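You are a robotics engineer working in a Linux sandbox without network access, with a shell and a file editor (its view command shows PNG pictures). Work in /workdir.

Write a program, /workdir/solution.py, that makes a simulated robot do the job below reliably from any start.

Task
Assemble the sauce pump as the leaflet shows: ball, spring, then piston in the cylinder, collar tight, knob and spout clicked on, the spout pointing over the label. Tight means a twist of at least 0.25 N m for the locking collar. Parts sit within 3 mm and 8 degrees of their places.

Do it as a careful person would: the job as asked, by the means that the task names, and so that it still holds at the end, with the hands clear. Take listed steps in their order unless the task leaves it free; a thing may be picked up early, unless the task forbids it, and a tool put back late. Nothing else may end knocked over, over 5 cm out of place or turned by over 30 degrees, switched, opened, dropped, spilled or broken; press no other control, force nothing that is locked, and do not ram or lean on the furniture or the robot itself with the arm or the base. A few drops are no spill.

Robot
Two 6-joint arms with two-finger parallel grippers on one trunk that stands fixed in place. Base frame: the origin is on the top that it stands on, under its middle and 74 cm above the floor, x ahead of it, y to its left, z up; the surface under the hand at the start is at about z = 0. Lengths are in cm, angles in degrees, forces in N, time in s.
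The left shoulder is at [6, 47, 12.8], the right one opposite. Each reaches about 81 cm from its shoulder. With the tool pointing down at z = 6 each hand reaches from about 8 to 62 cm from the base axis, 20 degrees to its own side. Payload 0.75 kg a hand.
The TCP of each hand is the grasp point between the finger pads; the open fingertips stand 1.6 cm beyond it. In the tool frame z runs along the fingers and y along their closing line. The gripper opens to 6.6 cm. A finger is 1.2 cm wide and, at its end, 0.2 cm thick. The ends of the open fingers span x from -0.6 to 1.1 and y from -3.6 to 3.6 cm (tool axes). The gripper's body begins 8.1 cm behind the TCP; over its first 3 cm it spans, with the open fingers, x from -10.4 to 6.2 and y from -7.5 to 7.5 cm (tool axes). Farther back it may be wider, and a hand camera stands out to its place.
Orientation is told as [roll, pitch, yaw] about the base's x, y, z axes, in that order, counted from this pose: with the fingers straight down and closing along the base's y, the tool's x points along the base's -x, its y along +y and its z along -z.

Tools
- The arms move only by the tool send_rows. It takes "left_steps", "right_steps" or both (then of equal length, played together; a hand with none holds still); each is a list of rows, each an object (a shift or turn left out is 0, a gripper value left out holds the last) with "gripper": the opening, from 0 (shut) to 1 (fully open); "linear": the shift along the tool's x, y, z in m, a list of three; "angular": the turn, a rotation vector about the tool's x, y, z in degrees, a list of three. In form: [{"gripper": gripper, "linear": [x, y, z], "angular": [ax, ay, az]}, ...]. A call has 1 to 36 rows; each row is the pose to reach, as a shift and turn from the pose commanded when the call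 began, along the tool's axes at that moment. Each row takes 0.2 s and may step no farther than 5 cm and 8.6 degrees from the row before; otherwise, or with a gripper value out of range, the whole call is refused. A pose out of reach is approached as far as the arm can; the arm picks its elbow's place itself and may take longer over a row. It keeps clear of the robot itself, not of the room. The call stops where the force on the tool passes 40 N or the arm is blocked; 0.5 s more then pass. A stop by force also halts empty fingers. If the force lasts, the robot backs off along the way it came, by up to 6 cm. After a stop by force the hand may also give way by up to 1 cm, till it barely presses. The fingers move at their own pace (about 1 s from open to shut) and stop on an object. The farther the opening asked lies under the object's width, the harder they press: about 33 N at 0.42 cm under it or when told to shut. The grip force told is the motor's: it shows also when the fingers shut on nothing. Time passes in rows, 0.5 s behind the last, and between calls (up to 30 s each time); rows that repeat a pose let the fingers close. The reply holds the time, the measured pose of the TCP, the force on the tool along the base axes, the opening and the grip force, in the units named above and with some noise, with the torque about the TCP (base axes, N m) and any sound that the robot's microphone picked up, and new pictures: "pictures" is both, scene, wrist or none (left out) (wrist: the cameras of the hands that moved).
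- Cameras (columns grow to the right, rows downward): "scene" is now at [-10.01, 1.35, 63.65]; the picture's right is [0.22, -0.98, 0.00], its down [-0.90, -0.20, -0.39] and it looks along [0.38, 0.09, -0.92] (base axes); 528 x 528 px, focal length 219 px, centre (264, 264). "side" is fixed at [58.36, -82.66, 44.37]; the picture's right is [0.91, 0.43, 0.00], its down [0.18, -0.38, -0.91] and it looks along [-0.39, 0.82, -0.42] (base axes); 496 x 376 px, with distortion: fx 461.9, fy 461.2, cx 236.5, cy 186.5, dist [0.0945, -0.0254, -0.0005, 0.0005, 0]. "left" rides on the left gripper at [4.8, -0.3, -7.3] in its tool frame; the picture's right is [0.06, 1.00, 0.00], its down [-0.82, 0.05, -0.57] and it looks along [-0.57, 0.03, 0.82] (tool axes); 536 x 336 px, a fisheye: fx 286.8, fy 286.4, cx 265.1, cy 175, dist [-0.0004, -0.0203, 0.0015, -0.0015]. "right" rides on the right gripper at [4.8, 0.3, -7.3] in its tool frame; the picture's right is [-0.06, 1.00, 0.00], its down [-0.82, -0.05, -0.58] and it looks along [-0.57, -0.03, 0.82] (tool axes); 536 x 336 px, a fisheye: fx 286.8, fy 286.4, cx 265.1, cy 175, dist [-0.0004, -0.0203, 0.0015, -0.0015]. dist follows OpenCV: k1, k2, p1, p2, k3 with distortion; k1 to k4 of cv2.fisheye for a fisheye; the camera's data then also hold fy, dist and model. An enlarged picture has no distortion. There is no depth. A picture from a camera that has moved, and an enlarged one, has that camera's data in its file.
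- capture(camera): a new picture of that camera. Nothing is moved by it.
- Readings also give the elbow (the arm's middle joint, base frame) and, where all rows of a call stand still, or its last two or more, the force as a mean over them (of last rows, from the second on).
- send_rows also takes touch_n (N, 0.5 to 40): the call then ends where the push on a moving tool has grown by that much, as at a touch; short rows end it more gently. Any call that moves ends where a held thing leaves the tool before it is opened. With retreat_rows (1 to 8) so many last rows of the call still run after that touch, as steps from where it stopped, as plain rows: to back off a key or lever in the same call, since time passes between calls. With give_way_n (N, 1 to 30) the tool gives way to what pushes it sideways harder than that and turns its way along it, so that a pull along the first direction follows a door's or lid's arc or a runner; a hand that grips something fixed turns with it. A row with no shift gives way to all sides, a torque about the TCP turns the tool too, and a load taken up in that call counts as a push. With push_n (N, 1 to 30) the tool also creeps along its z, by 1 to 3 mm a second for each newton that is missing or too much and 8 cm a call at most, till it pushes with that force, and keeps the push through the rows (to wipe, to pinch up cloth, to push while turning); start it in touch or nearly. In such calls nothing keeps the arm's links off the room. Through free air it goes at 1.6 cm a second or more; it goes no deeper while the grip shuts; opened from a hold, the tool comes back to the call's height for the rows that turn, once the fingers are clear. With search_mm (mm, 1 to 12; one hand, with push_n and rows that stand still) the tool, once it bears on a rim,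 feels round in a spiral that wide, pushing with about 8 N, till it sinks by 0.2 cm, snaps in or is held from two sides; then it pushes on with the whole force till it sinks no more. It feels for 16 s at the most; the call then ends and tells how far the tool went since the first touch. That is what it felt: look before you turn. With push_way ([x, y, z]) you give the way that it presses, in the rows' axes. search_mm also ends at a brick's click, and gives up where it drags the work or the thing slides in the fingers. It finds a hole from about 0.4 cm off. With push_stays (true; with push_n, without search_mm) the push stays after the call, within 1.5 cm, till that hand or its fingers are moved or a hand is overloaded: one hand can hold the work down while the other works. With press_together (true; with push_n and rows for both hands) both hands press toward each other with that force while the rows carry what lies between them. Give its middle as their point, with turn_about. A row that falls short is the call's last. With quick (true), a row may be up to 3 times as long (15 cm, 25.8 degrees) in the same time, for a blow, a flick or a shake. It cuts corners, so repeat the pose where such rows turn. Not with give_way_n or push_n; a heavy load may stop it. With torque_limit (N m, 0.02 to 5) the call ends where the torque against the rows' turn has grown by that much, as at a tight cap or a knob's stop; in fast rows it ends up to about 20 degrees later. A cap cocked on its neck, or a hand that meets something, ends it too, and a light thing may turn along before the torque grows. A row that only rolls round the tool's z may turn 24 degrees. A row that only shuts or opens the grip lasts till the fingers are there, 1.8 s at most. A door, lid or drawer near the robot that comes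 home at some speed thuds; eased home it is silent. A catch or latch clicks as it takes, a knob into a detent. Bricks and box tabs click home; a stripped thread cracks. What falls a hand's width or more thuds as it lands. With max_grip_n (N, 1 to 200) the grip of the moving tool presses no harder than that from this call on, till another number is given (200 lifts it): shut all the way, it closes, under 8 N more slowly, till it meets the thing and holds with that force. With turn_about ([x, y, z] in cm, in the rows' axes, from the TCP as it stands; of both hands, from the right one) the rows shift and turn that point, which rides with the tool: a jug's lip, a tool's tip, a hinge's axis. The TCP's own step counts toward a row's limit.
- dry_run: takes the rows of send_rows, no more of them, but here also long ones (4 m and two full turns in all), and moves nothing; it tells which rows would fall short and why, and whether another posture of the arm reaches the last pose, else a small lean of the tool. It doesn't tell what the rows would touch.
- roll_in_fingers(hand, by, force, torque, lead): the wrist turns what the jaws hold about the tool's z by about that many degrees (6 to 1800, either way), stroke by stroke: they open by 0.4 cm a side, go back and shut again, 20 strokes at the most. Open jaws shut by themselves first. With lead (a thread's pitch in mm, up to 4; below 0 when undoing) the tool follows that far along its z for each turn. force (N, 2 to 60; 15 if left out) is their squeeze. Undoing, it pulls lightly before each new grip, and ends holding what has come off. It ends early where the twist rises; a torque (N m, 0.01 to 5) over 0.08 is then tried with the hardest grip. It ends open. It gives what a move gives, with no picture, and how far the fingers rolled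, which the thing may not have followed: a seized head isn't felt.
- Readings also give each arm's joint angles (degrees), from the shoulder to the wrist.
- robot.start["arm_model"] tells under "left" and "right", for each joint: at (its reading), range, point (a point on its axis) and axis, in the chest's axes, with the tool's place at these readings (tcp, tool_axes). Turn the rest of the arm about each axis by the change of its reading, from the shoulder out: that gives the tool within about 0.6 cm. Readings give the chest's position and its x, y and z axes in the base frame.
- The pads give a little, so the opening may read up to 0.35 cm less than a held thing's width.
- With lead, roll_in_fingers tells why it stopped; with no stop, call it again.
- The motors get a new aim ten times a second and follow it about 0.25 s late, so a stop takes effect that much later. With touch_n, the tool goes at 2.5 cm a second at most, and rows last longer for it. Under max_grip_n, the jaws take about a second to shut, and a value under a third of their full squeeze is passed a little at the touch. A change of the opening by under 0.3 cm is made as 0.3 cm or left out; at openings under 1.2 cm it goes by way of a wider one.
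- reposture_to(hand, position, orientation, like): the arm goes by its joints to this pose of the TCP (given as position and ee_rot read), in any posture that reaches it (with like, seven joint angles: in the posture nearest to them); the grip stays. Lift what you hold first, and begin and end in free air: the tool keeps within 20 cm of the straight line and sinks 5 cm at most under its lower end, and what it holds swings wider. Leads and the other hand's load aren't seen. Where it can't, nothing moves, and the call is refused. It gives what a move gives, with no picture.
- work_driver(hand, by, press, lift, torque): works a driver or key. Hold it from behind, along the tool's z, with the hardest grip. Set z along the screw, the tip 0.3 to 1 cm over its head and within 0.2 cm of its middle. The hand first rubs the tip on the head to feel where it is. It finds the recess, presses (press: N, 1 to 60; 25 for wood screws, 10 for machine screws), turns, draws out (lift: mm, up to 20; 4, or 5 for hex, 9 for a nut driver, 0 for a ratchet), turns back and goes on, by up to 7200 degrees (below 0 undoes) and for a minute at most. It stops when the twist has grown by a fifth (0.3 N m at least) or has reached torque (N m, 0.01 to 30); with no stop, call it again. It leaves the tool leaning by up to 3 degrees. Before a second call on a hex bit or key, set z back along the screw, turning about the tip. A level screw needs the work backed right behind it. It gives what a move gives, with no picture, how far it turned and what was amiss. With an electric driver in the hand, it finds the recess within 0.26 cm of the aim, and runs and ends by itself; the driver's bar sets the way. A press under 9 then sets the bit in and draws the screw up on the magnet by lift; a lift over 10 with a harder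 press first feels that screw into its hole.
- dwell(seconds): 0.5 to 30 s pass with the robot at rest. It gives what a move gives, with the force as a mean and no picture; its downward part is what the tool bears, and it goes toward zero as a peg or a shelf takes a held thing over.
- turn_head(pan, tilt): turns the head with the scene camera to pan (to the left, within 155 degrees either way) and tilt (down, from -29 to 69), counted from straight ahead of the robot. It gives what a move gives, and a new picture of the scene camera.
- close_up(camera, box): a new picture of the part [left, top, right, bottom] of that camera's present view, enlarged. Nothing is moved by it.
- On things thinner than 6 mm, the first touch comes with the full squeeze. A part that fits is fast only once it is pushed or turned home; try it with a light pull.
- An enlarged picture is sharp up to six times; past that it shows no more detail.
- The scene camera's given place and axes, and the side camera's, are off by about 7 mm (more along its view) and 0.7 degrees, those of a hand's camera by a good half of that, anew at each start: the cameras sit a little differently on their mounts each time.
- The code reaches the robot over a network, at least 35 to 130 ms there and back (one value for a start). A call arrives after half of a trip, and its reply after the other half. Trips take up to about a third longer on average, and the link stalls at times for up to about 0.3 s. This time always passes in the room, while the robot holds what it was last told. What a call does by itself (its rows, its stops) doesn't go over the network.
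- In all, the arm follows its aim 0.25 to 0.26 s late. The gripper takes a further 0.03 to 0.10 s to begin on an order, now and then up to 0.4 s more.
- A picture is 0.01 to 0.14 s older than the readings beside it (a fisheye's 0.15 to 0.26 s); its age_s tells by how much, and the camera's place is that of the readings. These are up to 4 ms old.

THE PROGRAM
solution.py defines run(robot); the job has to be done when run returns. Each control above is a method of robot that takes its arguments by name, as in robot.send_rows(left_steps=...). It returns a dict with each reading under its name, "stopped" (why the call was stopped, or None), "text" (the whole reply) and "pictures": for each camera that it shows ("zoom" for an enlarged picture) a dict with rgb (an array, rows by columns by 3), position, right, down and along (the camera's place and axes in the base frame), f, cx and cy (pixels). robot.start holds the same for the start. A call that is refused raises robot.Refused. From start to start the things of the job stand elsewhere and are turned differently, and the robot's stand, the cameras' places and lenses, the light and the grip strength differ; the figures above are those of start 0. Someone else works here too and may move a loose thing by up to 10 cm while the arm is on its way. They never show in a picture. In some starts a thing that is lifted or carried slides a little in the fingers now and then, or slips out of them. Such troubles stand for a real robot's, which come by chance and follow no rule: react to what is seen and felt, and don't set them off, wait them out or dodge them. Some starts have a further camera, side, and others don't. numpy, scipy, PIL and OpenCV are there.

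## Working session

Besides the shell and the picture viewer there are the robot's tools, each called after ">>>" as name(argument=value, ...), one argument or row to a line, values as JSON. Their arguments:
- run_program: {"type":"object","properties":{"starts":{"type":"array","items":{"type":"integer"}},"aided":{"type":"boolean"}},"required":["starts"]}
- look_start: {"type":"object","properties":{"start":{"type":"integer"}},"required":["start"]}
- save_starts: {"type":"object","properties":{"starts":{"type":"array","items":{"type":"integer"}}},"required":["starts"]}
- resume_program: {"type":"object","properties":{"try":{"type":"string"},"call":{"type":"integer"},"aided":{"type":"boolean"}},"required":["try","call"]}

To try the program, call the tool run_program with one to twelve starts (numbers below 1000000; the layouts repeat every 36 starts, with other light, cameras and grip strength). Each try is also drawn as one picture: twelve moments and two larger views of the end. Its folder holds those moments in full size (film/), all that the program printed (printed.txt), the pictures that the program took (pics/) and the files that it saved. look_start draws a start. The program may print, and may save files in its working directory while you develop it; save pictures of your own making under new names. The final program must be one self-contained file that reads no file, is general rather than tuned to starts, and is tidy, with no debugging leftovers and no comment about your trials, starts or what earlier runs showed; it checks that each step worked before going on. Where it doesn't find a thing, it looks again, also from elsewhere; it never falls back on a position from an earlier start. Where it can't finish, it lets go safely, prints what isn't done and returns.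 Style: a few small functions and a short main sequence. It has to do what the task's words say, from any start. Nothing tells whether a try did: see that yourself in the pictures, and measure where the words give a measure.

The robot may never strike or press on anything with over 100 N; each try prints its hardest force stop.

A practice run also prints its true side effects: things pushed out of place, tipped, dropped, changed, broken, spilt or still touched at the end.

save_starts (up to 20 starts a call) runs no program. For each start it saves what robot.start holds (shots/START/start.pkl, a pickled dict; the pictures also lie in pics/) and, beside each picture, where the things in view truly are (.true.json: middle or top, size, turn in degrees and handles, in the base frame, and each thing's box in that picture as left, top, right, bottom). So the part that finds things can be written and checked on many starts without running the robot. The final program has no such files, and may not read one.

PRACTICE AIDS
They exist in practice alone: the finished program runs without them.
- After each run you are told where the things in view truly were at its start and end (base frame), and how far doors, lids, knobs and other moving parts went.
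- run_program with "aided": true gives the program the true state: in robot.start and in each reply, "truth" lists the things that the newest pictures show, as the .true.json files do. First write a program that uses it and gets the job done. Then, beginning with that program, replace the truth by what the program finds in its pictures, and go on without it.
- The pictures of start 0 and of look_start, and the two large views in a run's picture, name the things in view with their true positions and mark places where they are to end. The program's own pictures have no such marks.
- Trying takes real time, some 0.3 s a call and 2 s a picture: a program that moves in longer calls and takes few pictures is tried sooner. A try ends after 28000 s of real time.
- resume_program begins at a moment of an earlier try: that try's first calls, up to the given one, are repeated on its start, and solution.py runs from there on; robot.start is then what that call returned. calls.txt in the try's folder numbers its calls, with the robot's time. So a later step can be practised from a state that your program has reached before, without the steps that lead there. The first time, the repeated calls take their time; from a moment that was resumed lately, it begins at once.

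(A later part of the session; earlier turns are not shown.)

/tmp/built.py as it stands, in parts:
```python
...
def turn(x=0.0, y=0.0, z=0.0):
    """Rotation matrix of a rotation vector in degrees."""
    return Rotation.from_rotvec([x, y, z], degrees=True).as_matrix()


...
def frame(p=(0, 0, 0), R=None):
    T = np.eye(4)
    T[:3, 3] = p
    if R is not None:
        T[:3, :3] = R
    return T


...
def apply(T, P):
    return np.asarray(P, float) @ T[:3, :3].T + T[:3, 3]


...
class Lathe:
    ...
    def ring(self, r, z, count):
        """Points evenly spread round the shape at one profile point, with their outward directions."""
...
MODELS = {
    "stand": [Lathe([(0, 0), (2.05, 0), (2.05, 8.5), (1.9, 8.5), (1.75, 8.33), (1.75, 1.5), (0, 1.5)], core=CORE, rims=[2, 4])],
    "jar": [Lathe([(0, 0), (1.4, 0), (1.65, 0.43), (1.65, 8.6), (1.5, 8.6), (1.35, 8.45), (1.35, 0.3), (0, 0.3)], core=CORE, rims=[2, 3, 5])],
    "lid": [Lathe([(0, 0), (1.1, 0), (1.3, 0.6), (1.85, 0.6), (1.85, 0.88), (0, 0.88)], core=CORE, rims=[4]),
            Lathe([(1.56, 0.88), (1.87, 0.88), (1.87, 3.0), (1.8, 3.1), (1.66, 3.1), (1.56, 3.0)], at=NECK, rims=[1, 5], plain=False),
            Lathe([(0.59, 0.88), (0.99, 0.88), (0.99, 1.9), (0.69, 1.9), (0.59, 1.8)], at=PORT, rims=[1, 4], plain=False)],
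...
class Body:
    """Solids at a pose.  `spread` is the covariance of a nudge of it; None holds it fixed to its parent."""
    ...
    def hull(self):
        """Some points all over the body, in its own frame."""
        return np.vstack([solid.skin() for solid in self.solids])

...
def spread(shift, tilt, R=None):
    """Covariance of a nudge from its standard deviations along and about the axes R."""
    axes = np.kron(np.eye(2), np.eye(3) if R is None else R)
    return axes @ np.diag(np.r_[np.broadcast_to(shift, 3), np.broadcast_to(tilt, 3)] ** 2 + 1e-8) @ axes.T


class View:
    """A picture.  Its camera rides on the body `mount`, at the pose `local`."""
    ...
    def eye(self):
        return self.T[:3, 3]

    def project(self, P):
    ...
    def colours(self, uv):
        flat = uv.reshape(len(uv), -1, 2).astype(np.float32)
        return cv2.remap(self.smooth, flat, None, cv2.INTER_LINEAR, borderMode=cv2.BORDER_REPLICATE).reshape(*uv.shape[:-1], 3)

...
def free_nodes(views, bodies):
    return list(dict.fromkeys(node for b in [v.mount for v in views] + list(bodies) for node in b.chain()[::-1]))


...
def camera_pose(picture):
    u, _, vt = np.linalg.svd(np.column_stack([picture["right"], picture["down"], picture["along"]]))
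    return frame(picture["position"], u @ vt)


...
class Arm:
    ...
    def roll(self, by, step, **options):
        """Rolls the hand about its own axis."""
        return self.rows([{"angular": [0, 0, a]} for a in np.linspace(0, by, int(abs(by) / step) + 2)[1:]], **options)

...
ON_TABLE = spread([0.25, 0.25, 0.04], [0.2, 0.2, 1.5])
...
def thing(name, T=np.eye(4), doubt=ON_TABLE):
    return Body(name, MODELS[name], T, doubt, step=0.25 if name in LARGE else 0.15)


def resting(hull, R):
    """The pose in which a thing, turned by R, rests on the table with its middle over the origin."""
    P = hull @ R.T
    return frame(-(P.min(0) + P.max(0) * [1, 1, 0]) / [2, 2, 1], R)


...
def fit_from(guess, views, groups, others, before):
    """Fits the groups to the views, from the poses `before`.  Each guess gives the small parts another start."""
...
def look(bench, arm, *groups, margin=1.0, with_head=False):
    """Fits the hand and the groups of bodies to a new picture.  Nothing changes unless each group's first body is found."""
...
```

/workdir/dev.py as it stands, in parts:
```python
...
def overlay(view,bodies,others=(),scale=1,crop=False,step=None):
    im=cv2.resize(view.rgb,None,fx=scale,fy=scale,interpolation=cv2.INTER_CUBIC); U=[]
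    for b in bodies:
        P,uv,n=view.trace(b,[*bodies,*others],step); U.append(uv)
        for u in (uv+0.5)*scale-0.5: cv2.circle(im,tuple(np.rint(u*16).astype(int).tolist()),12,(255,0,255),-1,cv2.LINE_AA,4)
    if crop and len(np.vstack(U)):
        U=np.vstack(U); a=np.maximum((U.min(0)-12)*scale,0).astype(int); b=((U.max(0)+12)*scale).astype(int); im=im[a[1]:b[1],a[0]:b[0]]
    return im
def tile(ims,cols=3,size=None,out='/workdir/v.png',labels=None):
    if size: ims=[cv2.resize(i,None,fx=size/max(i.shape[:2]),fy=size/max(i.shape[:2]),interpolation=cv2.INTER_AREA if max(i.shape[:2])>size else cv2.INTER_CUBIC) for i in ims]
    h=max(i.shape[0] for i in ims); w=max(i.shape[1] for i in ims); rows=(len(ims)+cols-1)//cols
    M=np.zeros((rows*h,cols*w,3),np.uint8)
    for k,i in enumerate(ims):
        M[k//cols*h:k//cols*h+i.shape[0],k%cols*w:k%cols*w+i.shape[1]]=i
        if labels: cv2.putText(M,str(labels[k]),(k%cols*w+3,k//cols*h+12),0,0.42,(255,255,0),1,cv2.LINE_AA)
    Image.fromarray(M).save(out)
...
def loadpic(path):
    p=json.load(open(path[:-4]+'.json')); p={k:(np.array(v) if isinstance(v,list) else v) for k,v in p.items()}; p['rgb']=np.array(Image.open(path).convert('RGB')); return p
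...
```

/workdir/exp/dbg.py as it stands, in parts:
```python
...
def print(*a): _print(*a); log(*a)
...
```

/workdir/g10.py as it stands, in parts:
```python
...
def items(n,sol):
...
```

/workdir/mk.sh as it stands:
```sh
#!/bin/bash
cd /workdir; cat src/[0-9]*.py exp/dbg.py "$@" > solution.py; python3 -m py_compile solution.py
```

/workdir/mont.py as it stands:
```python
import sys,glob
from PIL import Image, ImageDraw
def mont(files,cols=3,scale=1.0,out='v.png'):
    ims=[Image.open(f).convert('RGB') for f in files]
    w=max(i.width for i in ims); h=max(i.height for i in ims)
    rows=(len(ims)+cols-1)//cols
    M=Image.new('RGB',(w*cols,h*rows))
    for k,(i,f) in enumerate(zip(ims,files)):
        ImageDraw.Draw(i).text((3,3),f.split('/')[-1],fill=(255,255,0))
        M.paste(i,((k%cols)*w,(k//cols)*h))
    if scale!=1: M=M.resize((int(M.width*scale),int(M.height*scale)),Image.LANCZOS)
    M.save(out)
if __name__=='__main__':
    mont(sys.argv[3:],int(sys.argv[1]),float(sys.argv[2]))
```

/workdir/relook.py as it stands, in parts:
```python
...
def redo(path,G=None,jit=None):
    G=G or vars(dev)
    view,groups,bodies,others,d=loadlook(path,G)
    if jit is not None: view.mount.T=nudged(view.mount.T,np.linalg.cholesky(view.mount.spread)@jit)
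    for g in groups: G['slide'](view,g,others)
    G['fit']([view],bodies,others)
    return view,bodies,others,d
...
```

```bash
cd /workdir; cat > t206.py <<'E'
from sv2 import *
P='runs/060_start206/pics/'
ims=[];lab=[]
for k in (306,308):
    pic=loadpic(P+f'{k}_zoom.png')
    for name,T in (('lying',frame([40.46,11.11,0],turn(z=9))@resting(thing('spring').hull(),turn(y=90))),('up',frame([39.5,10.6,0]))):
        best=None
        for g in range(4):
            mount=Body('hand',[],camera_pose(pic),spread(0.9,1.5)); v=View(pic,mount,np.eye(4)); b=thing('spring',T,ON_TABLE+spread([.6,.6,0],0))
            fit_from(g,[v],[[b]],[],{n:n.local for n in free_nodes([v],[b])})
            if best is None or b.match>best[0]: best=(b.match,b.seen,overlay(v,[b]))
        print(k,name,best[:2]); ims.append(best[2]); lab.append(name)
tile(ims,4,380,labels=lab)
E
OMP_NUM_THREADS=1 python3 t206.py
```

```text
306 lying (0.39576994338024873, 155)
306 up (0.7034765931244144, 83)
308 lying (0.36629909279467965, 155)
308 up (0.49991023716659844, 86)
```

View /workdir/v.png

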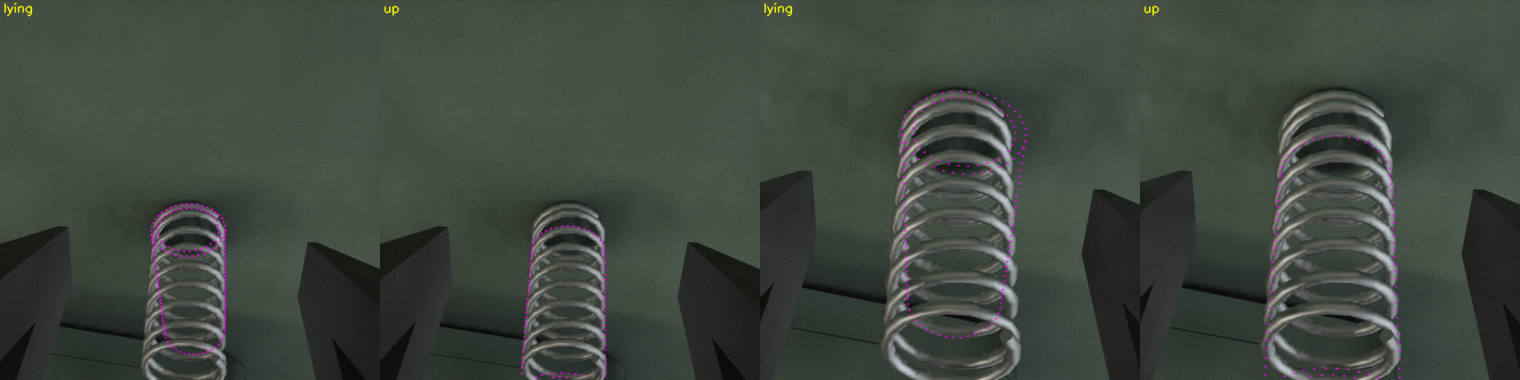

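```bash
cd /workdir; grep -h -m1 "survey #" runs/05[3-9]_*/log.txt | python3 -c "
import sys,re,numpy as np,collections
d=collections.defaultdict(list)
for l in sys.stdin:
    for n,s in re.findall(r'(\w+):([0-9.]+)',l): d[n].append(float(s))
for k,v in d.items(): print(k,len(v),np.percentile(v,[0,2,5,10,25,50,100]).round(2))
"; grep -h "all_round" runs/0[45]*/log.txt | grep -v "^ *#" | grep -v spout | grep -v File | head -40; ./mk.sh
```

```text
leaflet 60 [0.35 0.4  0.45 0.5  0.56 0.62 0.92]
rack 60 [0.38 0.52 0.54 0.59 0.72 0.79 0.87]
jar 60 [0.31 0.42 0.44 0.46 0.52 0.58 0.72]
lid 60 [0.38 0.4  0.53 0.67 0.72 0.75 0.8 ]
stand 60 [0.28 0.32 0.34 0.35 0.4  0.45 0.66]
knob 60 [0.66 0.67 0.69 0.71 0.73 0.75 0.8 ]
collar 60 [0.48 0.6  0.63 0.64 0.67 0.7  0.77]
cylinder 60 [0.35 0.44 0.55 0.6  0.64 0.7  0.8 ]
spring 60 [0.42 0.51 0.53 0.56 0.61 0.65 0.79]
piston 60 [0.33 0.36 0.48 0.52 0.58 0.65 0.76]
ball 60 [0.31 0.36 0.39 0.41 0.48 0.52 0.66]
spout 60 [0.26 0.3  0.35 0.39 0.43 0.49 0.68]
  all_round #395 spring True views 5 [-0.84  0.15 -0.14]t179/0
  all_round #243 cylinder True views 5 [-1.6  -0.03  0.01]t0/0
  all_round #315 piston True views 5 [ 0.85 -0.05  0.  ]t0/0
```

>>> run_program(
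  starts=[206,202],
  aided=true,
)

```text
start 206: the program ran to its end; ended at 1197 s after 719 calls; force stops 0; side effects: none; picture: runs/061_start206/film.png
truly, at the start (base frame, cm): sauce pump stand middle [27.1, 12.3, 4.3], turned -92.0 degrees; sauce jar middle [39.0, -5.2, 4.3], turned -180.0 degrees; pump lid middle [10.5, 29.4, 1.6], turned -96.0 degrees; pump cylinder middle [8.8, -23.8, 5.4], turned -134.0 degrees; valve ball middle [28.5, -18.0, 2.8], turned -90.0 degrees; pump spring middle [39.5, 10.5, 2.4], turned -41.0 degrees; pump piston middle [34.2, -34.5, 3.9], turned 157.0 degrees; locking collar middle [31.8, 39.1, 1.4], turned -85.0 degrees; plunger knob middle [21.5, 44.8, 1.4], turned 166.0 degrees; pump spout middle [10.7, -30.6, 0.9], turned 45.0 degrees; leaflet middle [59.1, -19.6, 13.3], turned -83.0 degrees
truly, at the end (base frame, cm): sauce pump stand middle [27.1, 12.3, 4.3], turned -92.0 degrees; sauce jar middle [27.1, 12.3, 5.7], turned -94.0 degrees; pump lid middle [27.1, 12.3, 10.9], turned -95.0 degrees; pump cylinder middle [28.9, 12.2, 8.2], turned 149.0 degrees; valve ball middle [28.9, 12.2, 4.0], turned -63.0 degrees; pump spring middle [28.9, 12.1, 7.6], turned -123.0 degrees; pump piston middle [28.8, 12.2, 13.9], turned 139.0 degrees; locking collar middle [28.9, 12.2, 12.8], turned -116.0 degrees; plunger knob middle [28.7, 12.2, 18.1], turned -166.0 degrees; pump spout middle [20.6, 12.8, 13.5], turned -93.0 degrees; tined rotor middle [31.0, 95.5, 6.1], turned -90.0 degrees
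Trouble: the spring is not where it was.
Trouble: the spout has missed its port.
The pump is assembled.

start 202: the program ran to its end; ended at 1089 s after 652 calls; force stops 0; side effects: none; picture: runs/061_start202/film.png
truly, at the start (base frame, cm): sauce pump stand middle [23.6, 12.2, 4.3], turned 15.0 degrees; sauce jar middle [40.7, 18.8, 4.3], turned -179.0 degrees; pump lid middle [19.5, 31.2, 1.6], turned -50.0 degrees; pump cylinder middle [24.0, -9.9, 5.4], turned -13.0 degrees; valve ball middle [28.5, -18.0, 2.8], turned -90.0 degrees; pump spring middle [36.9, -21.4, 2.4], turned -117.0 degrees; pump piston middle [9.9, -33.1, 3.9], turned 50.0 degrees; locking collar middle [34.0, 38.2, 1.4], turned 122.0 degrees; plunger knob middle [42.6, 53.4, 1.4], turned 106.0 degrees; pump spout middle [23.5, -39.9, 0.9], turned 131.0 degrees; leaflet middle [54.3, -23.8, 13.3], turned -95.0 degrees
truly, at the end (base frame, cm): sauce pump stand middle [23.6, 12.2, 4.3], turned 14.0 degrees; sauce jar middle [23.7, 12.1, 5.7], turned -167.0 degrees; pump lid middle [23.7, 12.1, 10.9], turned 12.0 degrees; pump cylinder middle [23.4, 13.8, 8.2], turned 1.0 degrees; valve ball middle [23.4, 13.8, 4.0], turned 1.0 degrees; pump spring middle [23.4, 13.9, 7.6], turned -111.0 degrees; pump piston middle [23.3, 13.8, 13.9], turned -72.0 degrees; locking collar middle [23.3, 13.8, 12.8], turned 95.0 degrees; plunger knob middle [23.3, 13.8, 18.1], turned 31.0 degrees; pump spout middle [25.2, 5.7, 13.5], turned 16.0 degrees; tined rotor middle [31.0, 95.5, 6.1], turned -90.0 degrees
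Trouble: the lid is not where it was.
The pump is assembled.
```

```bash
cd /workdir; grep -v "^    #" runs/061_start206/log.txt | cut -c1-260 | sed -n '/== put_in_ball/,/== put_in_spring/p'; echo; grep -m1 survey runs/061_start206/log.txt;  grep -v "^    #" runs/061_start206/log.txt | cut -c1-260 | sed -n '/== put_in_knob/,$p'; echo; grep -v "^    #" runs/061_start202/log.txt | grep -E "==|pick|Trouble|!" | cut -c1-200
```

```text
== put_in_ball True call 256 pics 47 clock 392.6 cpu 47 ball[29.2, 12.4, 4.0]y-62.0t21
  pick spring left seat cost 8.9 w2.0 lean 10 [-40.  56.  50.  -9.  81. -47.]
 look28 #260 close_on l FAIL hand[ 0.04 -0.03  0.03 -0.   -0.    0.  ] spring:0.25/102[ 2.06  0.9  -1.43]t90/0
Traceback (most recent call last):
  File "solution.py", line 1718, in pick
    take(bench, arm, part, grip)
    ~~~~^^^^^^^^^^^^^^^^^^^^^^^^
  File "solution.py", line 1639, in take
    close_on(bench, arm, part, grip, FORCES.get(part.name, 200))
    ~~~~~~~~^^^^^^^^^^^^^^^^^^^^^^^^^^^^^^^^^^^^^^^^^^^^^^^^^^^^
  File "solution.py", line 1624, in close_on
    raise Trouble(f"the {part.name} is not where it was")
<run_path>.Trouble: the spring is not where it was

Trouble: the spring is not where it was.
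  survey # 279 leaflet:0.55[-0.1  0.5 -0.1] rack:0.78 stand:0.53[-0.   0.6 -0.1] knob:0.74[ 0.3  0.2 -0. ] collar:0.67[0.1 0.3 0. ] piston:0.64[-0.3  0.7 -0. ] spout:0.62[-0.   0.7 -0. ] spring:0.47[ 2.3  0.7 -0.1]
  all_round #296 spring True views 5 [-0.12  0.52 -0.14]t180/0
  pick spring left hand cost 15.7 w2.0 lean 15 [-42.  49.  59. -14.  80. 117.]
 look29 #301 close_on l ok hand[ 0.15  0.07 -0.13  0.15 -0.04  0.  ] spring:0.68/121[-0.17  0.46 -0.03]t178/0
 look30 #304 close_on l ok hand[ 0.15  0.04  0.05 -0.05  0.02  0.02] spring:0.65/121[-0.24  0.33 -0.13]t179/0
 look31 #312 hand_over l ok hand[ 0.13 -0.01  0.07  0.    0.    0.  ] spring:0.70/116[-0.19  0.6   0.08]t127/53
 look32 #318 close_on r ok hand[-0.08 -0.    0.02  0.19 -0.07  0.23] spring:0.50/133[-0.05  0.63 -0.13]t127/53
 look33 #321 close_on r ok hand[-0.1   0.04  0.02  0.11  0.03  0.05] spring:0.53/135[-0.06  0.33 -0.09]t125/53
 look34 #339 insert r ok hand[-0.11 -0.09 -0.31 -0.48  0.69 -0.14] cylinder:0.71/351[-0.11  0.56  0.02]t0/0 lid:0.68/303[-0.03  0.59  0.02]t0/0 jar:0.81/33[-0.08  0.48 -0.  ]t0/0 stand:0.58/181[-0.05  0.57 -0.06]t0/0 spring:0.48/174[-0.14  0.3  -0.16]t1/178
 look35 #348 insert r ok hand[ 0.04  0.08  0.2   0.1  -0.37  0.05] spring:0.49/176[-0.07  0.49  0.12]t1/177 cylinder:0.62/260[-0.    0.56  0.01]t0/0 lid:0.74/249[0.09 0.61 0.02]t0/0 jar:0.85/49[-0.03  0.49 -0.01]t0/0 stand:0.53/254[ 0.    0.58 -0.06]t0/0
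 look36 #372 look_into l ok hand[ 0.22  0.11  0.05  0.3  -0.18  0.04] cylinder:0.71/173[-0.01  0.56  0.01]t0/0
  look_into spring True [ 0.33  0.17 24.73] [103, 100, 98]
== put_in_spring True call 372 pics 71 clock 592.6 cpu 71 spring[29.2, 12.2, 7.6]y-120.0t180

  survey # 16 leaflet:0.56[-0.1  0.5 -0.1] rack:0.78 jar:0.43[-0.2  0.5 -0. ] lid:0.74[ 0.2  0.5 -0. ] stand:0.53[-0.   0.5 -0.1] knob:0.74[ 0.2  0.2 -0. ] collar:0.70[0.1 0.3 0. ] cylinder:0.61[-0.   0.8 -0. ] piston:0.64[-0.3  0.7 -0. ] ball:0.41[-0.1  0.7  0. ] spout:0.63[-0.   0.8 -0. ] spring:0.33[ 2.1  0.9 -1.4]
== put_in_knob True call 599 pics 95 clock 955.0 cpu 114 knob[28.7, 12.2, 18.1]y-167.0t1
  pick spout right hand cost 17.0 w1.06 lean 7 [ 61.  -3. 139.   1.  51.  17.]
 look55 #607 close_on r ok hand[ 0.12  0.16  0.32  0.12 -0.37 -0.08] spout:0.51/206[ 0.    0.69 -0.06]t97/97
 look56 #610 close_on r ok hand[ 0.08 -0.   -0.05 -0.21 -0.19  0.24] spout:0.61/160[ 0.28  0.73 -0.05]t97/97
 look57 #620 hand_over r ok hand[-0.02  0.09  0.09 -0.    0.    0.  ] spout:0.68/131[-0.1   0.59  0.07]t44/45
 look58 #627 close_on l ok hand[ 0.18  0.01  0.    0.08 -0.03  0.1 ] spout:0.76/142[-0.3   0.51  0.05]t44/44
 look59 #630 close_on l ok hand[ 0.12 -0.04  0.01  0.03  0.06 -0.04] spout:0.71/148[-0.27  0.52  0.12]t44/44
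 look60 #645 insert l ok hand[ 0.16 -0.18 -0.12 -0.37  0.01 -0.11] lid:0.80/175[-0.02  0.67  0.04]t0/0 stand:0.58/180[-0.02  0.67 -0.06]t0/0 spout:0.51/150[-0.31 -0.22  0.69]t2/1
 look61 #653 insert l ok hand[0.11 0.08 0.06 0.02 0.07 0.08] spout:0.47/124[-0.73  0.06  1.14]t6/1 lid:0.63/173[-0.03  0.5   0.03]t0/0 jar:0.71/5[0.19 0.55 0.  ]t0/0 stand:0.52/226[ 0.02  0.5  -0.06]t0/0
   ! 659 send_rows {'the left tool went since the first touch': [-0.84, -0.06, -0.62]}
   ! 662 send_rows {'stopped': 'stopped in row 3 (left hand): it sank and bears again, or is held from two sides', 'the left tool went since the first touch': [0.46, 0.7, -1.29]}
 look62 #664 insert l ok hand[ 0.13 -0.03  0.    0.02  0.06 -0.04] spout:0.47/163[-0.56 -0.04  0.06]t7/11 lid:0.78/111[-0.11  0.49  0.03]t0/0 stand:0.52/192[ 0.04  0.51 -0.06]t0/0
Traceback (most recent call last):
  File "solution.py", line 2135, in wrapped
    try: step(b,*a)
         ~~~~^^^^^^
  File "solution.py", line 1921, in put_in
    insert(bench, arm)
    ~~~~~~^^^^^^^^^^^^
  File "solution.py", line 1839, in insert
    raise Trouble("the spout has missed its port")
<run_path>.Trouble: the spout has missed its port

Trouble: the spout has missed its port.
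  survey # 682 leaflet:0.55[-0.1  0.5 -0.1] rack:0.78 stand:0.53[ 0.   0.5 -0.1]
 look63 #688 insert l ok hand[ 0.15 -0.08 -0.01 -0.18  0.04 -0.05] lid:0.76/184[-0.1   0.49  0.04]t0/0 stand:0.53/201[ 0.02  0.52 -0.06]t0/0 spout:0.46/159[-0.58  0.02  0.21]t4/5
 look64 #695 insert l ok hand[ 0.14  0.02 -0.07  0.07  0.1   0.06] spout:0.58/187[-0.15  0.51 -0.14]t5/1 lid:0.65/155[-0.07  0.52  0.04]t0/0 stand:0.55/241[ 0.02  0.52 -0.06]t0/0
 look65 #705 insert l ok hand[ 0.13 -0.02 -0.01 -0.03  0.   -0.04] spout:0.66/171[-0.07  0.53 -0.1 ]t2/5 lid:0.77/125[-0.09  0.46  0.14]t0/0 jar:0.64/5[0.08 0.59 0.01]t0/0 stand:0.54/243[ 0.01  0.53 -0.06]t0/0
   ! 709 send_rows {'heard': 'snap'}
 look66 #715 inspect l ok hand[ 0.17 -0.05 -0.01 -0.2  -0.24 -0.07] spout:0.76/190[-0.    0.51 -0.18]t0/0 lid:0.88/86[-0.01  0.6   0.05]t0/0 stand:0.63/44[ 0.04  0.62 -0.05]t0/0
  inspect spout True [ 0.04 -0.01  0.  ] 1.3 spout[20.6, 12.8, 13.5]y-93.0t0
== put_in_spout True call 715 pics 121 clock 1185.7 cpu 172 spout[20.6, 12.8, 13.5]y-93.0t0
== rest True call 718 pics 121 clock 1196.9 cpu 172
The pump is assembled.
FINAL spring[ 0.1  0.  -0. ]y-0t179 spout[-0.3 -0.  -0. ]y-1t0

== get_ready True call 56 pics 19 clock 130.6 cpu 21
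== bring_near True call 56 pics 19 clock 130.6 cpu 21
  pick jar left seat cost 2.6 w0.3 lean 0 [-36.  41.  65.   1.  73.  54.]
== put_in_jar True call 111 pics 26 clock 202.2 cpu 25 jar[23.7, 12.3, 5.7]y-165.0t0
  pick lid left seat cost 2.9 w3.74 lean 0 [-45.  -2. 134.   0.  47.  35.]
  File "solution.py", line 1718, in pick
    raise Trouble(f"the {part.name} is not where it was")
<run_path>.Trouble: the lid is not where it was
Trouble: the lid is not where it was.
  pick lid left seat cost 3.1 w3.74 lean 0 [-23.  -5. 137.   1.  48.  28.]
== put_in_lid True call 176 pics 43 clock 288.5 cpu 35 lid[23.7, 12.1, 10.9]y15.0t0
  pick cylinder left seat cost 3.4 w3.6 lean 20 [-70.  50.  46.  -6.  66.  22.]
== put_in_cylinder True call 239 pics 50 clock 362.2 cpu 46 cylinder[23.5, 13.9, 8.2]y2.0t0
  pick ball right seat cost 6.8 w1.6 lean 0 [ 54.  24. 101.  -3.  54.   6.]
   ! 274 send_rows {'heard': 'thud'}
== put_in_ball True call 285 pics 57 clock 441.0 cpu 53 ball[23.5, 13.8, 4.0]y1.0t68
  pick spring right seat cost 6.1 w2.0 lean 40 [  22.   28.  104.   47.   55. -119.]
== put_in_spring True call 340 pics 64 clock 530.9 cpu 64 spring[23.6, 14.1, 7.6]y-109.0t0
  pick piston right seat cost 6.1 w0.98 lean 40 [ 63.  11. 122.   8.  85.   9.]
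== put_in_piston True call 390 pics 71 clock 606.5 cpu 77 piston[23.4, 14.0, 13.9]y-70.0t1
  pick collar left seat cost 1.3 w5.0 lean 0 [-17.  15. 118.   0.  48.  -2.]
== put_in_collar True call 442 pics 78 clock 686.9 cpu 93 collar[23.4, 14.0, 13.6]y108.0t0
   ! 501 send_rows {'stopped': 'stopped in row 8 (left hand): the torque grew by the amount asked'}
== tighten True call 513 pics 81 clock 810.1 cpu 96
  pick knob left seat cost 0.5 w4.0 lean 0 [ 10.  26. 100.   1.  54.  -5.]
   ! 552 send_rows {'heard': 'snap'}
== put_in_knob True call 557 pics 88 clock 874.9 cpu 109 knob[23.3, 13.9, 18.1]y30.0t0
  pick spout right hand cost 19.6 w1.06 lean 7 [ 24.  -5. 141.   6.  45. -26.]
   ! 643 send_rows {'heard': 'snap'}
== put_in_spout True call 648 pics 105 clock 1076.5 cpu 172 spout[25.2, 5.7, 13.5]y16.0t0
== rest True call 651 pics 105 clock 1088.9 cpu 172
```

```bash
cd /workdir/runs/060_start202; awk '{d=$2-p; p=$2; if ($4!="send_rows") printf "%s:%s(%.0f) ", $1,$4,$2}' calls.txt | cut -c1-4000; echo; ls pics | grep png | tr '\n' ' '
```

```text
9:turn_head(25) 10:close_up(25) 11:close_up(25) 12:close_up(25) 13:close_up(25) 14:close_up(25) 15:close_up(25) 16:close_up(25) 17:close_up(25) 18:capture(43) 21:close_up(49) 24:close_up(55) 26:close_up(58) 27:capture(59) 32:close_up(73) 36:close_up(82) 39:close_up(89) 49:close_up(116) 56:close_up(133) 65:close_up(158) 67:capture(159) 79:capture(178) 80:close_up(178) 86:capture(184) 87:close_up(184) 111:close_up(207) 116:capture(218) 118:capture(219) 129:capture(240) 130:close_up(240) 137:capture(247) 138:close_up(247) 152:close_up(264) 157:close_up(276) 160:close_up(278) 172:close_up(297) 173:close_up(297) 179:close_up(304) 180:close_up(304) 213:close_up(333) 222:close_up(356) 224:close_up(357) 235:close_up(374) 236:close_up(374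) 242:close_up(380) 243:close_up(380) 260:close_up(413) 268:close_up(434) 270:close_up(436) 282:close_up(454) 283:close_up(454) 289:close_up(463) 290:close_up(463) 313:close_up(503) 322:close_up(526) 324:close_up(527) 336:close_up(548) 337:close_up(548) 343:close_up(556) 344:close_up(556) 362:close_up(576) 371:close_up(600) 373:close_up(602) 383:close_up(618) 384:close_up(618) 390:close_up(630) 391:close_up(630) 412:close_up(656) 416:close_up(662) 419:close_up(665) 493:close_up(786) 498:close_up(797) 500:close_up(798) 511:close_up(815) 512:close_up(815) 519:close_up(824) 520:close_up(824) 534:close_up(845) 539:close_up(857) 542:close_up(862) 545:close_up(867) 549:close_up(876) 554:close_up(889) 560:close_up(913) 562:close_up(916) 576:close_up(938) 577:close_up(938) 578:close_up(938) 579:close_up(938) 580:close_up(938) 581:close_up(938) 582:close_up(938) 583:close_up(938) 586:close_up(945) 589:close_up(951) 592:close_up(956) 596:close_up(965) 601:close_up(978) 607:close_up(1003) 610:close_up(1007) 625:close_up(1028) 626:close_up(1028) 627:close_up(1028) 628:close_up(1029) 629:close_up(1029) 630:close_up(1029) 631:close_up(1029) 632:close_up(1029) 635:close_up(1039) 638:close_up(1043) 641:close_up(1048) 645:close_up(1057) 650:close_up(1069) 656:close_up(1094) 658:close_up(1097) 666:close_up(1112) 673:close_up(1129) 676:close_up(1132) 691:close_up(1158) 692:close_up(1158) 699:close_up(1176) 700:close_up(1176) 709:close_up(1196) 710:close_up(1196) 718:close_up(1222) 

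000_left.png 000_right.png 000_scene.png 000_side.png 012_scene.png 013_zoom.png 014_zoom.png 015_zoom.png 016_zoom.png 017_zoom.png 018_zoom.png 019_zoom.png 020_zoom.png 021_left.png 026_zoom.png 030_zoom.png 032_zoom.png 033_right.png 040_zoom.png 046_zoom.png 050_zoom.png 064_zoom.png 073_zoom.png 085_zoom.png 087_left.png 100_left.png 101_zoom.png 108_left.png 109_zoom.png 135_zoom.png 141_left.png 143_left.png 155_left.png 156_zoom.png 164_left.png 165_zoom.png 180_zoom.png 186_zoom.png 189_zoom.png 202_zoom.png 203_zoom.png 209_zoom.png 210_zoom.png 245_zoom.png 255_zoom.png 257_zoom.png 269_zoom.png 270_zoom.png 276_zoom.png 277_zoom.png 296_zoom.png 305_zoom.png 307_zoom.png 320_zoom.png 321_zoom.png 327_zoom.png 328_zoom.png 353_zoom.png 362_zoom.png 365_zoom.png 377_zoom.png 378_zoom.png 385_zoom.png 386_zoom.png 404_zoom.png 414_zoom.png 416_zoom.png 427_zoom.png 428_zoom.png 434_zoom.png 435_zoom.png 457_zoom.png 461_zoom.png 464_zoom.png 541_zoom.png 546_zoom.png 548_zoom.png 560_zoom.png 561_zoom.png 568_zoom.png 569_zoom.png 583_zoom.png 589_zoom.png 592_zoom.png 595_zoom.png 599_zoom.png 604_zoom.png 611_zoom.png 613_zoom.png 627_zoom.png 628_zoom.png 629_zoom.png 630_zoom.png 631_zoom.png 632_zoom.png 633_zoom.png 634_zoom.png 637_zoom.png 641_zoom.png 644_zoom.png 648_zoom.png 653_zoom.png 660_zoom.png 663_zoom.png 678_zoom.png 679_zoom.png 680_zoom.png 681_zoom.png 682_zoom.png 683_zoom.png 684_zoom.png 685_zoom.png 688_zoom.png 691_zoom.png 694_zoom.png 699_zoom.png 704_zoom.png 710_zoom.png 712_zoom.png 721_zoom.png 728_zoom.png 731_zoom.png 746_zoom.png 747_zoom.png 755_zoom.png 756_zoom.png 765_zoom.png 766_zoom.png 774_zoom.png 
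```

```bash
cd /workdir/runs/060_start202/pics; python3 /workdir/mont.py 4 0.6 589_zoom.png 592_zoom.png 595_zoom.png 599_zoom.png 611_zoom.png 613_zoom.png 660_zoom.png 663_zoom.png 710_zoom.png 712_zoom.png 721_zoom.png 728_zoom.png; mv v.png /workdir/v.png; sed -n '556,575p;606,622p;655,668p' ../calls.txt | tr '\n' ';'; for k in 611 613 660 663 710 712; do cat ${k}_zoom.json; echo; done; cd /workdir; sed -n '/== put_in_knob/,/hand_over/p' runs/061_start202/log.txt | cut -c1-220
```

```text
556 905.3 s send_rows;557 908.7 s send_rows;558 912.0 s send_rows;559 913.2 s send_rows;560 913.2 s close_up;561 915.8 s send_rows;562 915.8 s close_up;563 918.5 s send_rows;564 919.3 s send_rows;565 920.3 s send_rows;566 921.1 s send_rows;567 922.4 s send_rows;568 923.6 s send_rows;569 924.3 s send_rows;570 925.8 s send_rows;571 926.9 s send_rows;572 929.1 s send_rows;573 932.5 s send_rows;574 935.8 s send_rows;575 937.6 s send_rows;606 1003.1 s send_rows;607 1003.2 s close_up;608 1006.3 s send_rows;609 1007.1 s send_rows;610 1007.2 s close_up;611 1009.7 s send_rows;612 1010.5 s send_rows;613 1011.2 s send_rows;614 1012.3 s send_rows;615 1013.0 s send_rows;616 1014.4 s send_rows;617 1015.3 s send_rows;618 1016.1 s send_rows;619 1017.4 s send_rows;620 1018.6 s send_rows;621 1020.7 s send_rows;622 1024.1 s send_rows;655 1094.1 s send_rows;656 1094.1 s close_up;657 1096.8 s send_rows;658 1096.8 s close_up;659 1099.2 s send_rows;660 1100.0 s send_rows;661 1100.9 s send_rows;662 1102.8 s send_rows;663 1106.3 s send_rows;664 1109.6 s send_rows;665 1112.4 s send_rows;666 1112.4 s close_up;667 1114.3 s send_rows;668 1117.7 s send_rows;{"position": [18.66, -42.79, 14.74], "right": [-0.6684, 0.7407, 0.0675], "down": [0.6339, 0.5198, 0.5727], "along": [0.3891, 0.4256, -0.8169], "f": 649.7,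 "cx": 309.1, "cy": 485.0, "age_s": 0.179}
{"position": [18.33, -42.79, 11.73], "right": [-0.6846, 0.7254, 0.0712], "down": [0.6147, 0.5221, 0.5912], "along": [0.3917, 0.4485, -0.8034], "f": 683.4, "cx": 312.1, "cy": 430.0, "age_s": 0.165}
{"position": [18.77, -42.69, 14.82], "right": [-0.6666, 0.7424, 0.0681], "down": [0.6341, 0.5165, 0.5754], "along": [0.392, 0.4268, -0.815], "f": 651.5, "cx": 310.7, "cy": 490.0, "age_s": 0.166}
{"position": [17.95, -41.68, 9.97], "right": [-0.6834, 0.73, 0.0053], "down": [0.5784, 0.537, 0.6141], "along": [0.4454, 0.4227, -0.7893], "f": 701.6, "cx": 325.2, "cy": 426.2, "age_s": 0.175}
{"position": [18.58, -42.75, 14.61], "right": [-0.6757, 0.7335, 0.0732], "down": [0.6329, 0.5264, 0.5678], "along": [0.378, 0.4299, -0.8199], "f": 648.6, "cx": 310.5, "cy": 487.8, "age_s": 0.169}
{"position": [17.85, -41.74, 10.22], "right": [-0.6848, 0.7287, -0.0077], "down": [0.5624, 0.5352, 0.6302], "along": [0.4634, 0.4272, -0.7764], "f": 690.3, "cx": 310.9, "cy": 423.5, "age_s": 0.155}
== put_in_knob True call 557 pics 88 clock 874.9 cpu 109 knob[23.3, 13.9, 18.1]y30.0t0
    #558 l park.travel rows14 miss[ 0.12  0.3  -0.03 -0.52  0.35  0.4 ] p[31.54 36.05 28.78] F[9.2, -5.0, 5.9] w6.05
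    #559 l park.travel rows14 miss[-0.    0.37 -0.21 -1.    0.07  0.21] p[30.79 53.37 26.08] F[9.8, 1.1, 5.1] w6.05
    #560 l park.travel rows4 miss[-0.11  0.1   0.03 -0.12  0.03 -0.31] p[28.5  57.29 25.61] F[8.5, 3.1, 4.8] w6.05
    #561 r travel.travel rows12 miss[-0.05 -0.19  0.29 -0.76 -0.32 -0.13] p[ 24.8  -45.61  16.79] F[3.9, -3.6, 3.4] w3.43
    #563 r travel.travel rows14 miss[ 0.1   0.05 -0.21  0.47  0.23  0.22] p[ 31.86 -46.84  13.72] F[-7.8, 1.4, -2.5] w3.43
    #564 r travel.travel rows1 miss[ 0.05  0.02 -0.14  0.03  0.41 -0.25] p[ 32.29 -46.91  13.4 ] F[-9.4, 2.1, -1.1] w3.43
    #566 r travel.travel rows14 miss[ 0.12 -0.13 -0.19 -0.11  0.41  0.05] p[ 31.14 -36.99  13.72] F[-7.0, -2.5, -1.8] w3.43
    #567 r travel.travel rows6 miss[-0.02 -0.16 -0.14 -0.44  0.06  0.19] p[ 29.51 -32.68  14.25] F[-7.7, -5.2, -3.3] w3.43
    #569 r travel.travel rows14 miss[ 0.26  0.05  0.07  0.15 -0.39  0.  ] p[ 23.73 -32.37  15.52] F[7.6, 6.4, 1.3] w3.43
    #570 r travel.travel rows14 miss[-0.05 -0.09  0.17  0.08 -0.13  0.15] p[ 19.09 -33.88  15.79] F[5.0, 7.1, 2.6] w3.43
    #571 r travel.travel rows8 miss[ 0.02 -0.06  0.03 -0.25 -0.25  0.02] p[ 17.57 -34.87  15.29] F[3.6, 7.4, 3.1] w3.43
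    #573 r travel.travel rows14 miss[-0.17 -0.16 -0.3   0.17  0.04  0.54] p[ 18.6  -38.84  15.67] F[-2.9, -1.9, -1.4] w3.43
    #574 r travel.travel rows14 miss[ 0.01  0.11  0.02 -0.26  0.23 -0.03] p[ 20.57 -41.79  14.97] F[-6.4, -0.2, -4.1] w3.43
    #575 r travel.travel rows14 miss[-0.15  0.1  -0.13  0.05  0.32  0.11] p[ 23.28 -46.18  15.08] F[0.6, 1.1, 3.9] w3.43
    #576 r travel.travel rows11 miss[-0.    0.05 -0.04  0.17  0.23 -0.19] p[ 25.05 -50.53  13.43] F[-5.0, 5.4, -1.4] w3.43
  all_round #577 spout True views 5 [0.39 0.05 0.02]t98/97
  pick spout right hand cost 19.6 w1.06 lean 7 [ 24.  -5. 141.   6.  45. -26.]
    #578 r grip {'max_grip_n': 200} moved[ 0.25 -0.15  0.06  0.2  -0.07 -0.13] z13.44 F[0.8, -1.0, 1.0] Mz0.13 w2.43
    #579 r travel.travel rows14 miss[-0.09 -0.06 -0.11 -0.13  0.36 -0.27] p[ 23.91 -47.86  18.13] F[-1.4, -0.6, 3.6] w2.43
    #580 r travel.travel rows14 miss[ 0.01 -0.03 -0.04 -0.02 -0.13 -0.16] p[ 23.77 -44.51  13.77] F[0.3, -1.1, 4.8] w2.43
    #581 r travel.travel rows14 miss[-0.1  -0.03 -0.    0.1   0.16 -0.09] p[ 22.8  -41.24   9.94] F[-0.4, -0.2, 4.9] w2.43
    #582 r travel.travel rows9 miss[-0.1  -0.01 -0.08 -0.15 -0.03  0.26] p[ 21.96 -39.07   7.7 ] F[0.8, -1.1, 5.9] w2.43
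 look53 #583 close_on r ok hand[ 0.57  0.09  0.29  0.11 -0.9  -0.15] spout:0.47/110[ 1.14  0.39 -0.67]t102/97 rack:0.19/32
    #584 r close_on.move rows3 miss[-0.18 -0.08 -0.02 -0.15  0.39  0.06] p[ 22.02 -38.56   3.68] F[1.2, -1.7, 4.8] w2.43
    #585 r close_on.move rows1 miss[ 0.03  0.02 -0.06 -0.1  -0.24  0.3 ] p[ 22.24 -38.46   3.64] F[-7.4, -3.4, 1.1] w2.43
 look54 #586 close_on r ok hand[ 0.51  0.32  0.13  0.49 -0.89 -0.15] spout:0.66/91[ 1.53  0.4  -0.09]t99/97 rack:0.28/28
    #587 r close_on.move rows2 miss[-0.06 -0.12  0.06 -0.05 -0.28  0.11] p[ 22.71 -38.49   3.28] F[-7.2, -2.5, -2.0] w2.43
    #588 r close_on.move rows1 miss[-0.   -0.03  0.05  0.29  0.3   0.07] p[ 22.73 -38.32   2.48] F[1.5, -1.2, 5.8] w2.43
    #589 r close_on.move rows1 miss[ 0.01 -0.01  0.28 -0.18  0.07 -0.07] p[ 22.73 -38.25   2.21] F[-3.2, -5.9, 24.0] w2.43
    #590 r grip {'max_grip_n': 200} moved[ 0.23 -0.08 -0.1  -0.31 -0.69  0.16] z2.11 F[-0.2, -5.2, 19.4] Mz0.09 w0.97
    #591 r lift.move rows7 miss[-0.48 -0.05 -0.6   0.1   1.56  0.02] p[ 22.48 -38.38  11.51] F[1.2, 0.9, -7.3] w0.97
    #592 r travel.travel rows14 miss[ 0.13 -0.28  0.08 -0.64  0.23 -0.07] p[ 27.65 -27.66  16.97] F[-7.1, -4.5, -4.6] w0.97
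    #593 r travel.travel rows14 miss[ 0.05 -0.03 -0.11 -0.79  0.18 -0.17] p[ 30.39 -15.72  21.67] F[-7.8, -5.9, -4.8] w0.97
    #594 r travel.travel rows14 miss[-0.04  0.2  -0.03 -0.32  0.22  0.2 ] p[30.59 -4.23 26.13] F[-8.8, -8.8, -4.0] w0.97
    #595 r travel.travel rows6 miss[ 0.    0.   -0.13 -0.09  0.41  0.09] p[29.94 -0.04 27.69] F[-10.5, -10.7, -4.5] w0.97
 look55 #596 hand_over r ok hand[ 0.    0.16 -0.04 -0.01  0.    0.  ] spout:0.57/92[ 0.58  0.34 -0.11]t45/43
```

View /workdir/v.png

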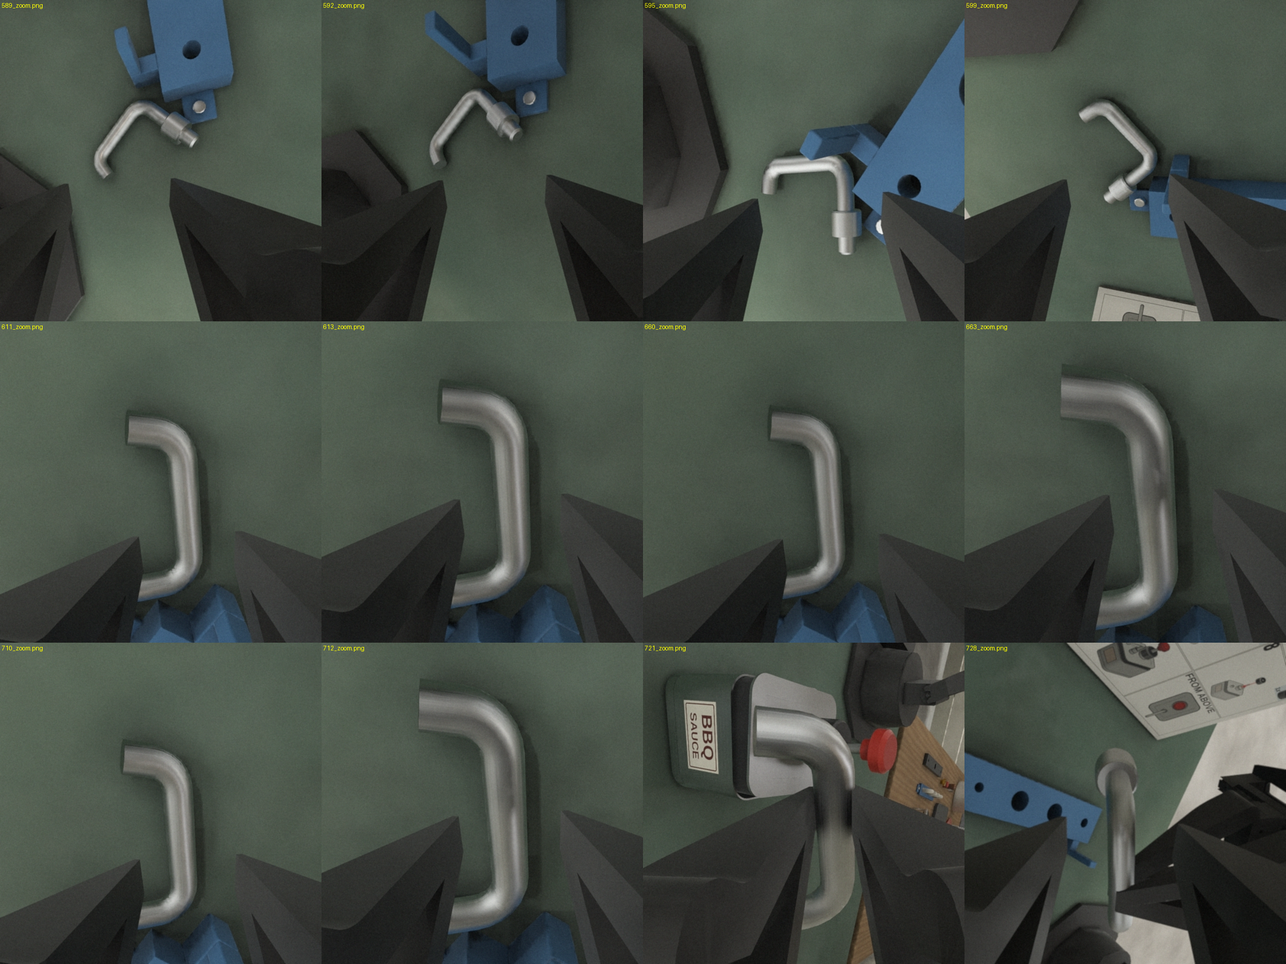

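```bash
cd /workdir; cat > li.py <<'E'
from relook import *
import re
def measure(view,c):
    out=[]
    for r,z in ((1.5,10.8),(1.11,9.5),(1.11,8.5)):
        g=view.colours(view.project(apply(c.T,MODELS['cylinder'][0].ring(r,z,36)[0]))).mean(1)
        out+= [np.abs(g-np.roll(g,1)).mean()/np.median(g)]
    return out
def one(p):
    view,bodies,others,d=redo(p); return p,measure(view,bodies[0])
if __name__=='__main__':
    ps=[]
    for f in sorted(glob.glob('runs/05[3-9]_*/log.txt')):
        last=None
        for l in open(f):
            m=re.match(r' look(\d+) #\d+ look_into . ok',l)
            if m: last=int(m[1])
            if l.startswith('  look_into') and last is not None: ps.append(os.path.dirname(f)+f'/look{last:03d}.pkl')
    from multiprocessing import Pool
    R=Pool(2).map(one,ps,4); M=np.array([r[1] for r in R]); print(len(M)); print(np.percentile(M,[0,50,90,98,100],axis=0).round(3)); print([R[k][0] for k in M.argmax(0)])
    pic=loadpic('runs/060_start206/pics/349_zoom.png'); v=View(pic,Body('hand',[],camera_pose(pic),spread(1,1.5)),np.eye(4)); c=thing('cylinder',frame([29.2,12.4,2.8]),spread(0.01,0.1))
    best=None
    for g in range(2):
        fit_from(g,[v],[[c]],[],{n:n.local for n in free_nodes([v],[c])}); print(c.match,np.round(measure(v,c),3))
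    tile([overlay(v,[c])],1,400)
E
OMP_NUM_THREADS=1 python3 li.py
```

```text
120
[[0.   0.02 0.01]
 [0.01 0.03 0.02]
 [0.01 0.04 0.03]
 [0.04 0.05 0.05]
 [0.05 0.06 0.06]]
['runs/059_start132/look028.pkl', 'runs/056_start154/look034.pkl', 'runs/055_start114/look033.pkl']
0.6218023286901974 [0.13 0.2  0.24]
0.6210940501770243 [0.13 0.2  0.23]
```

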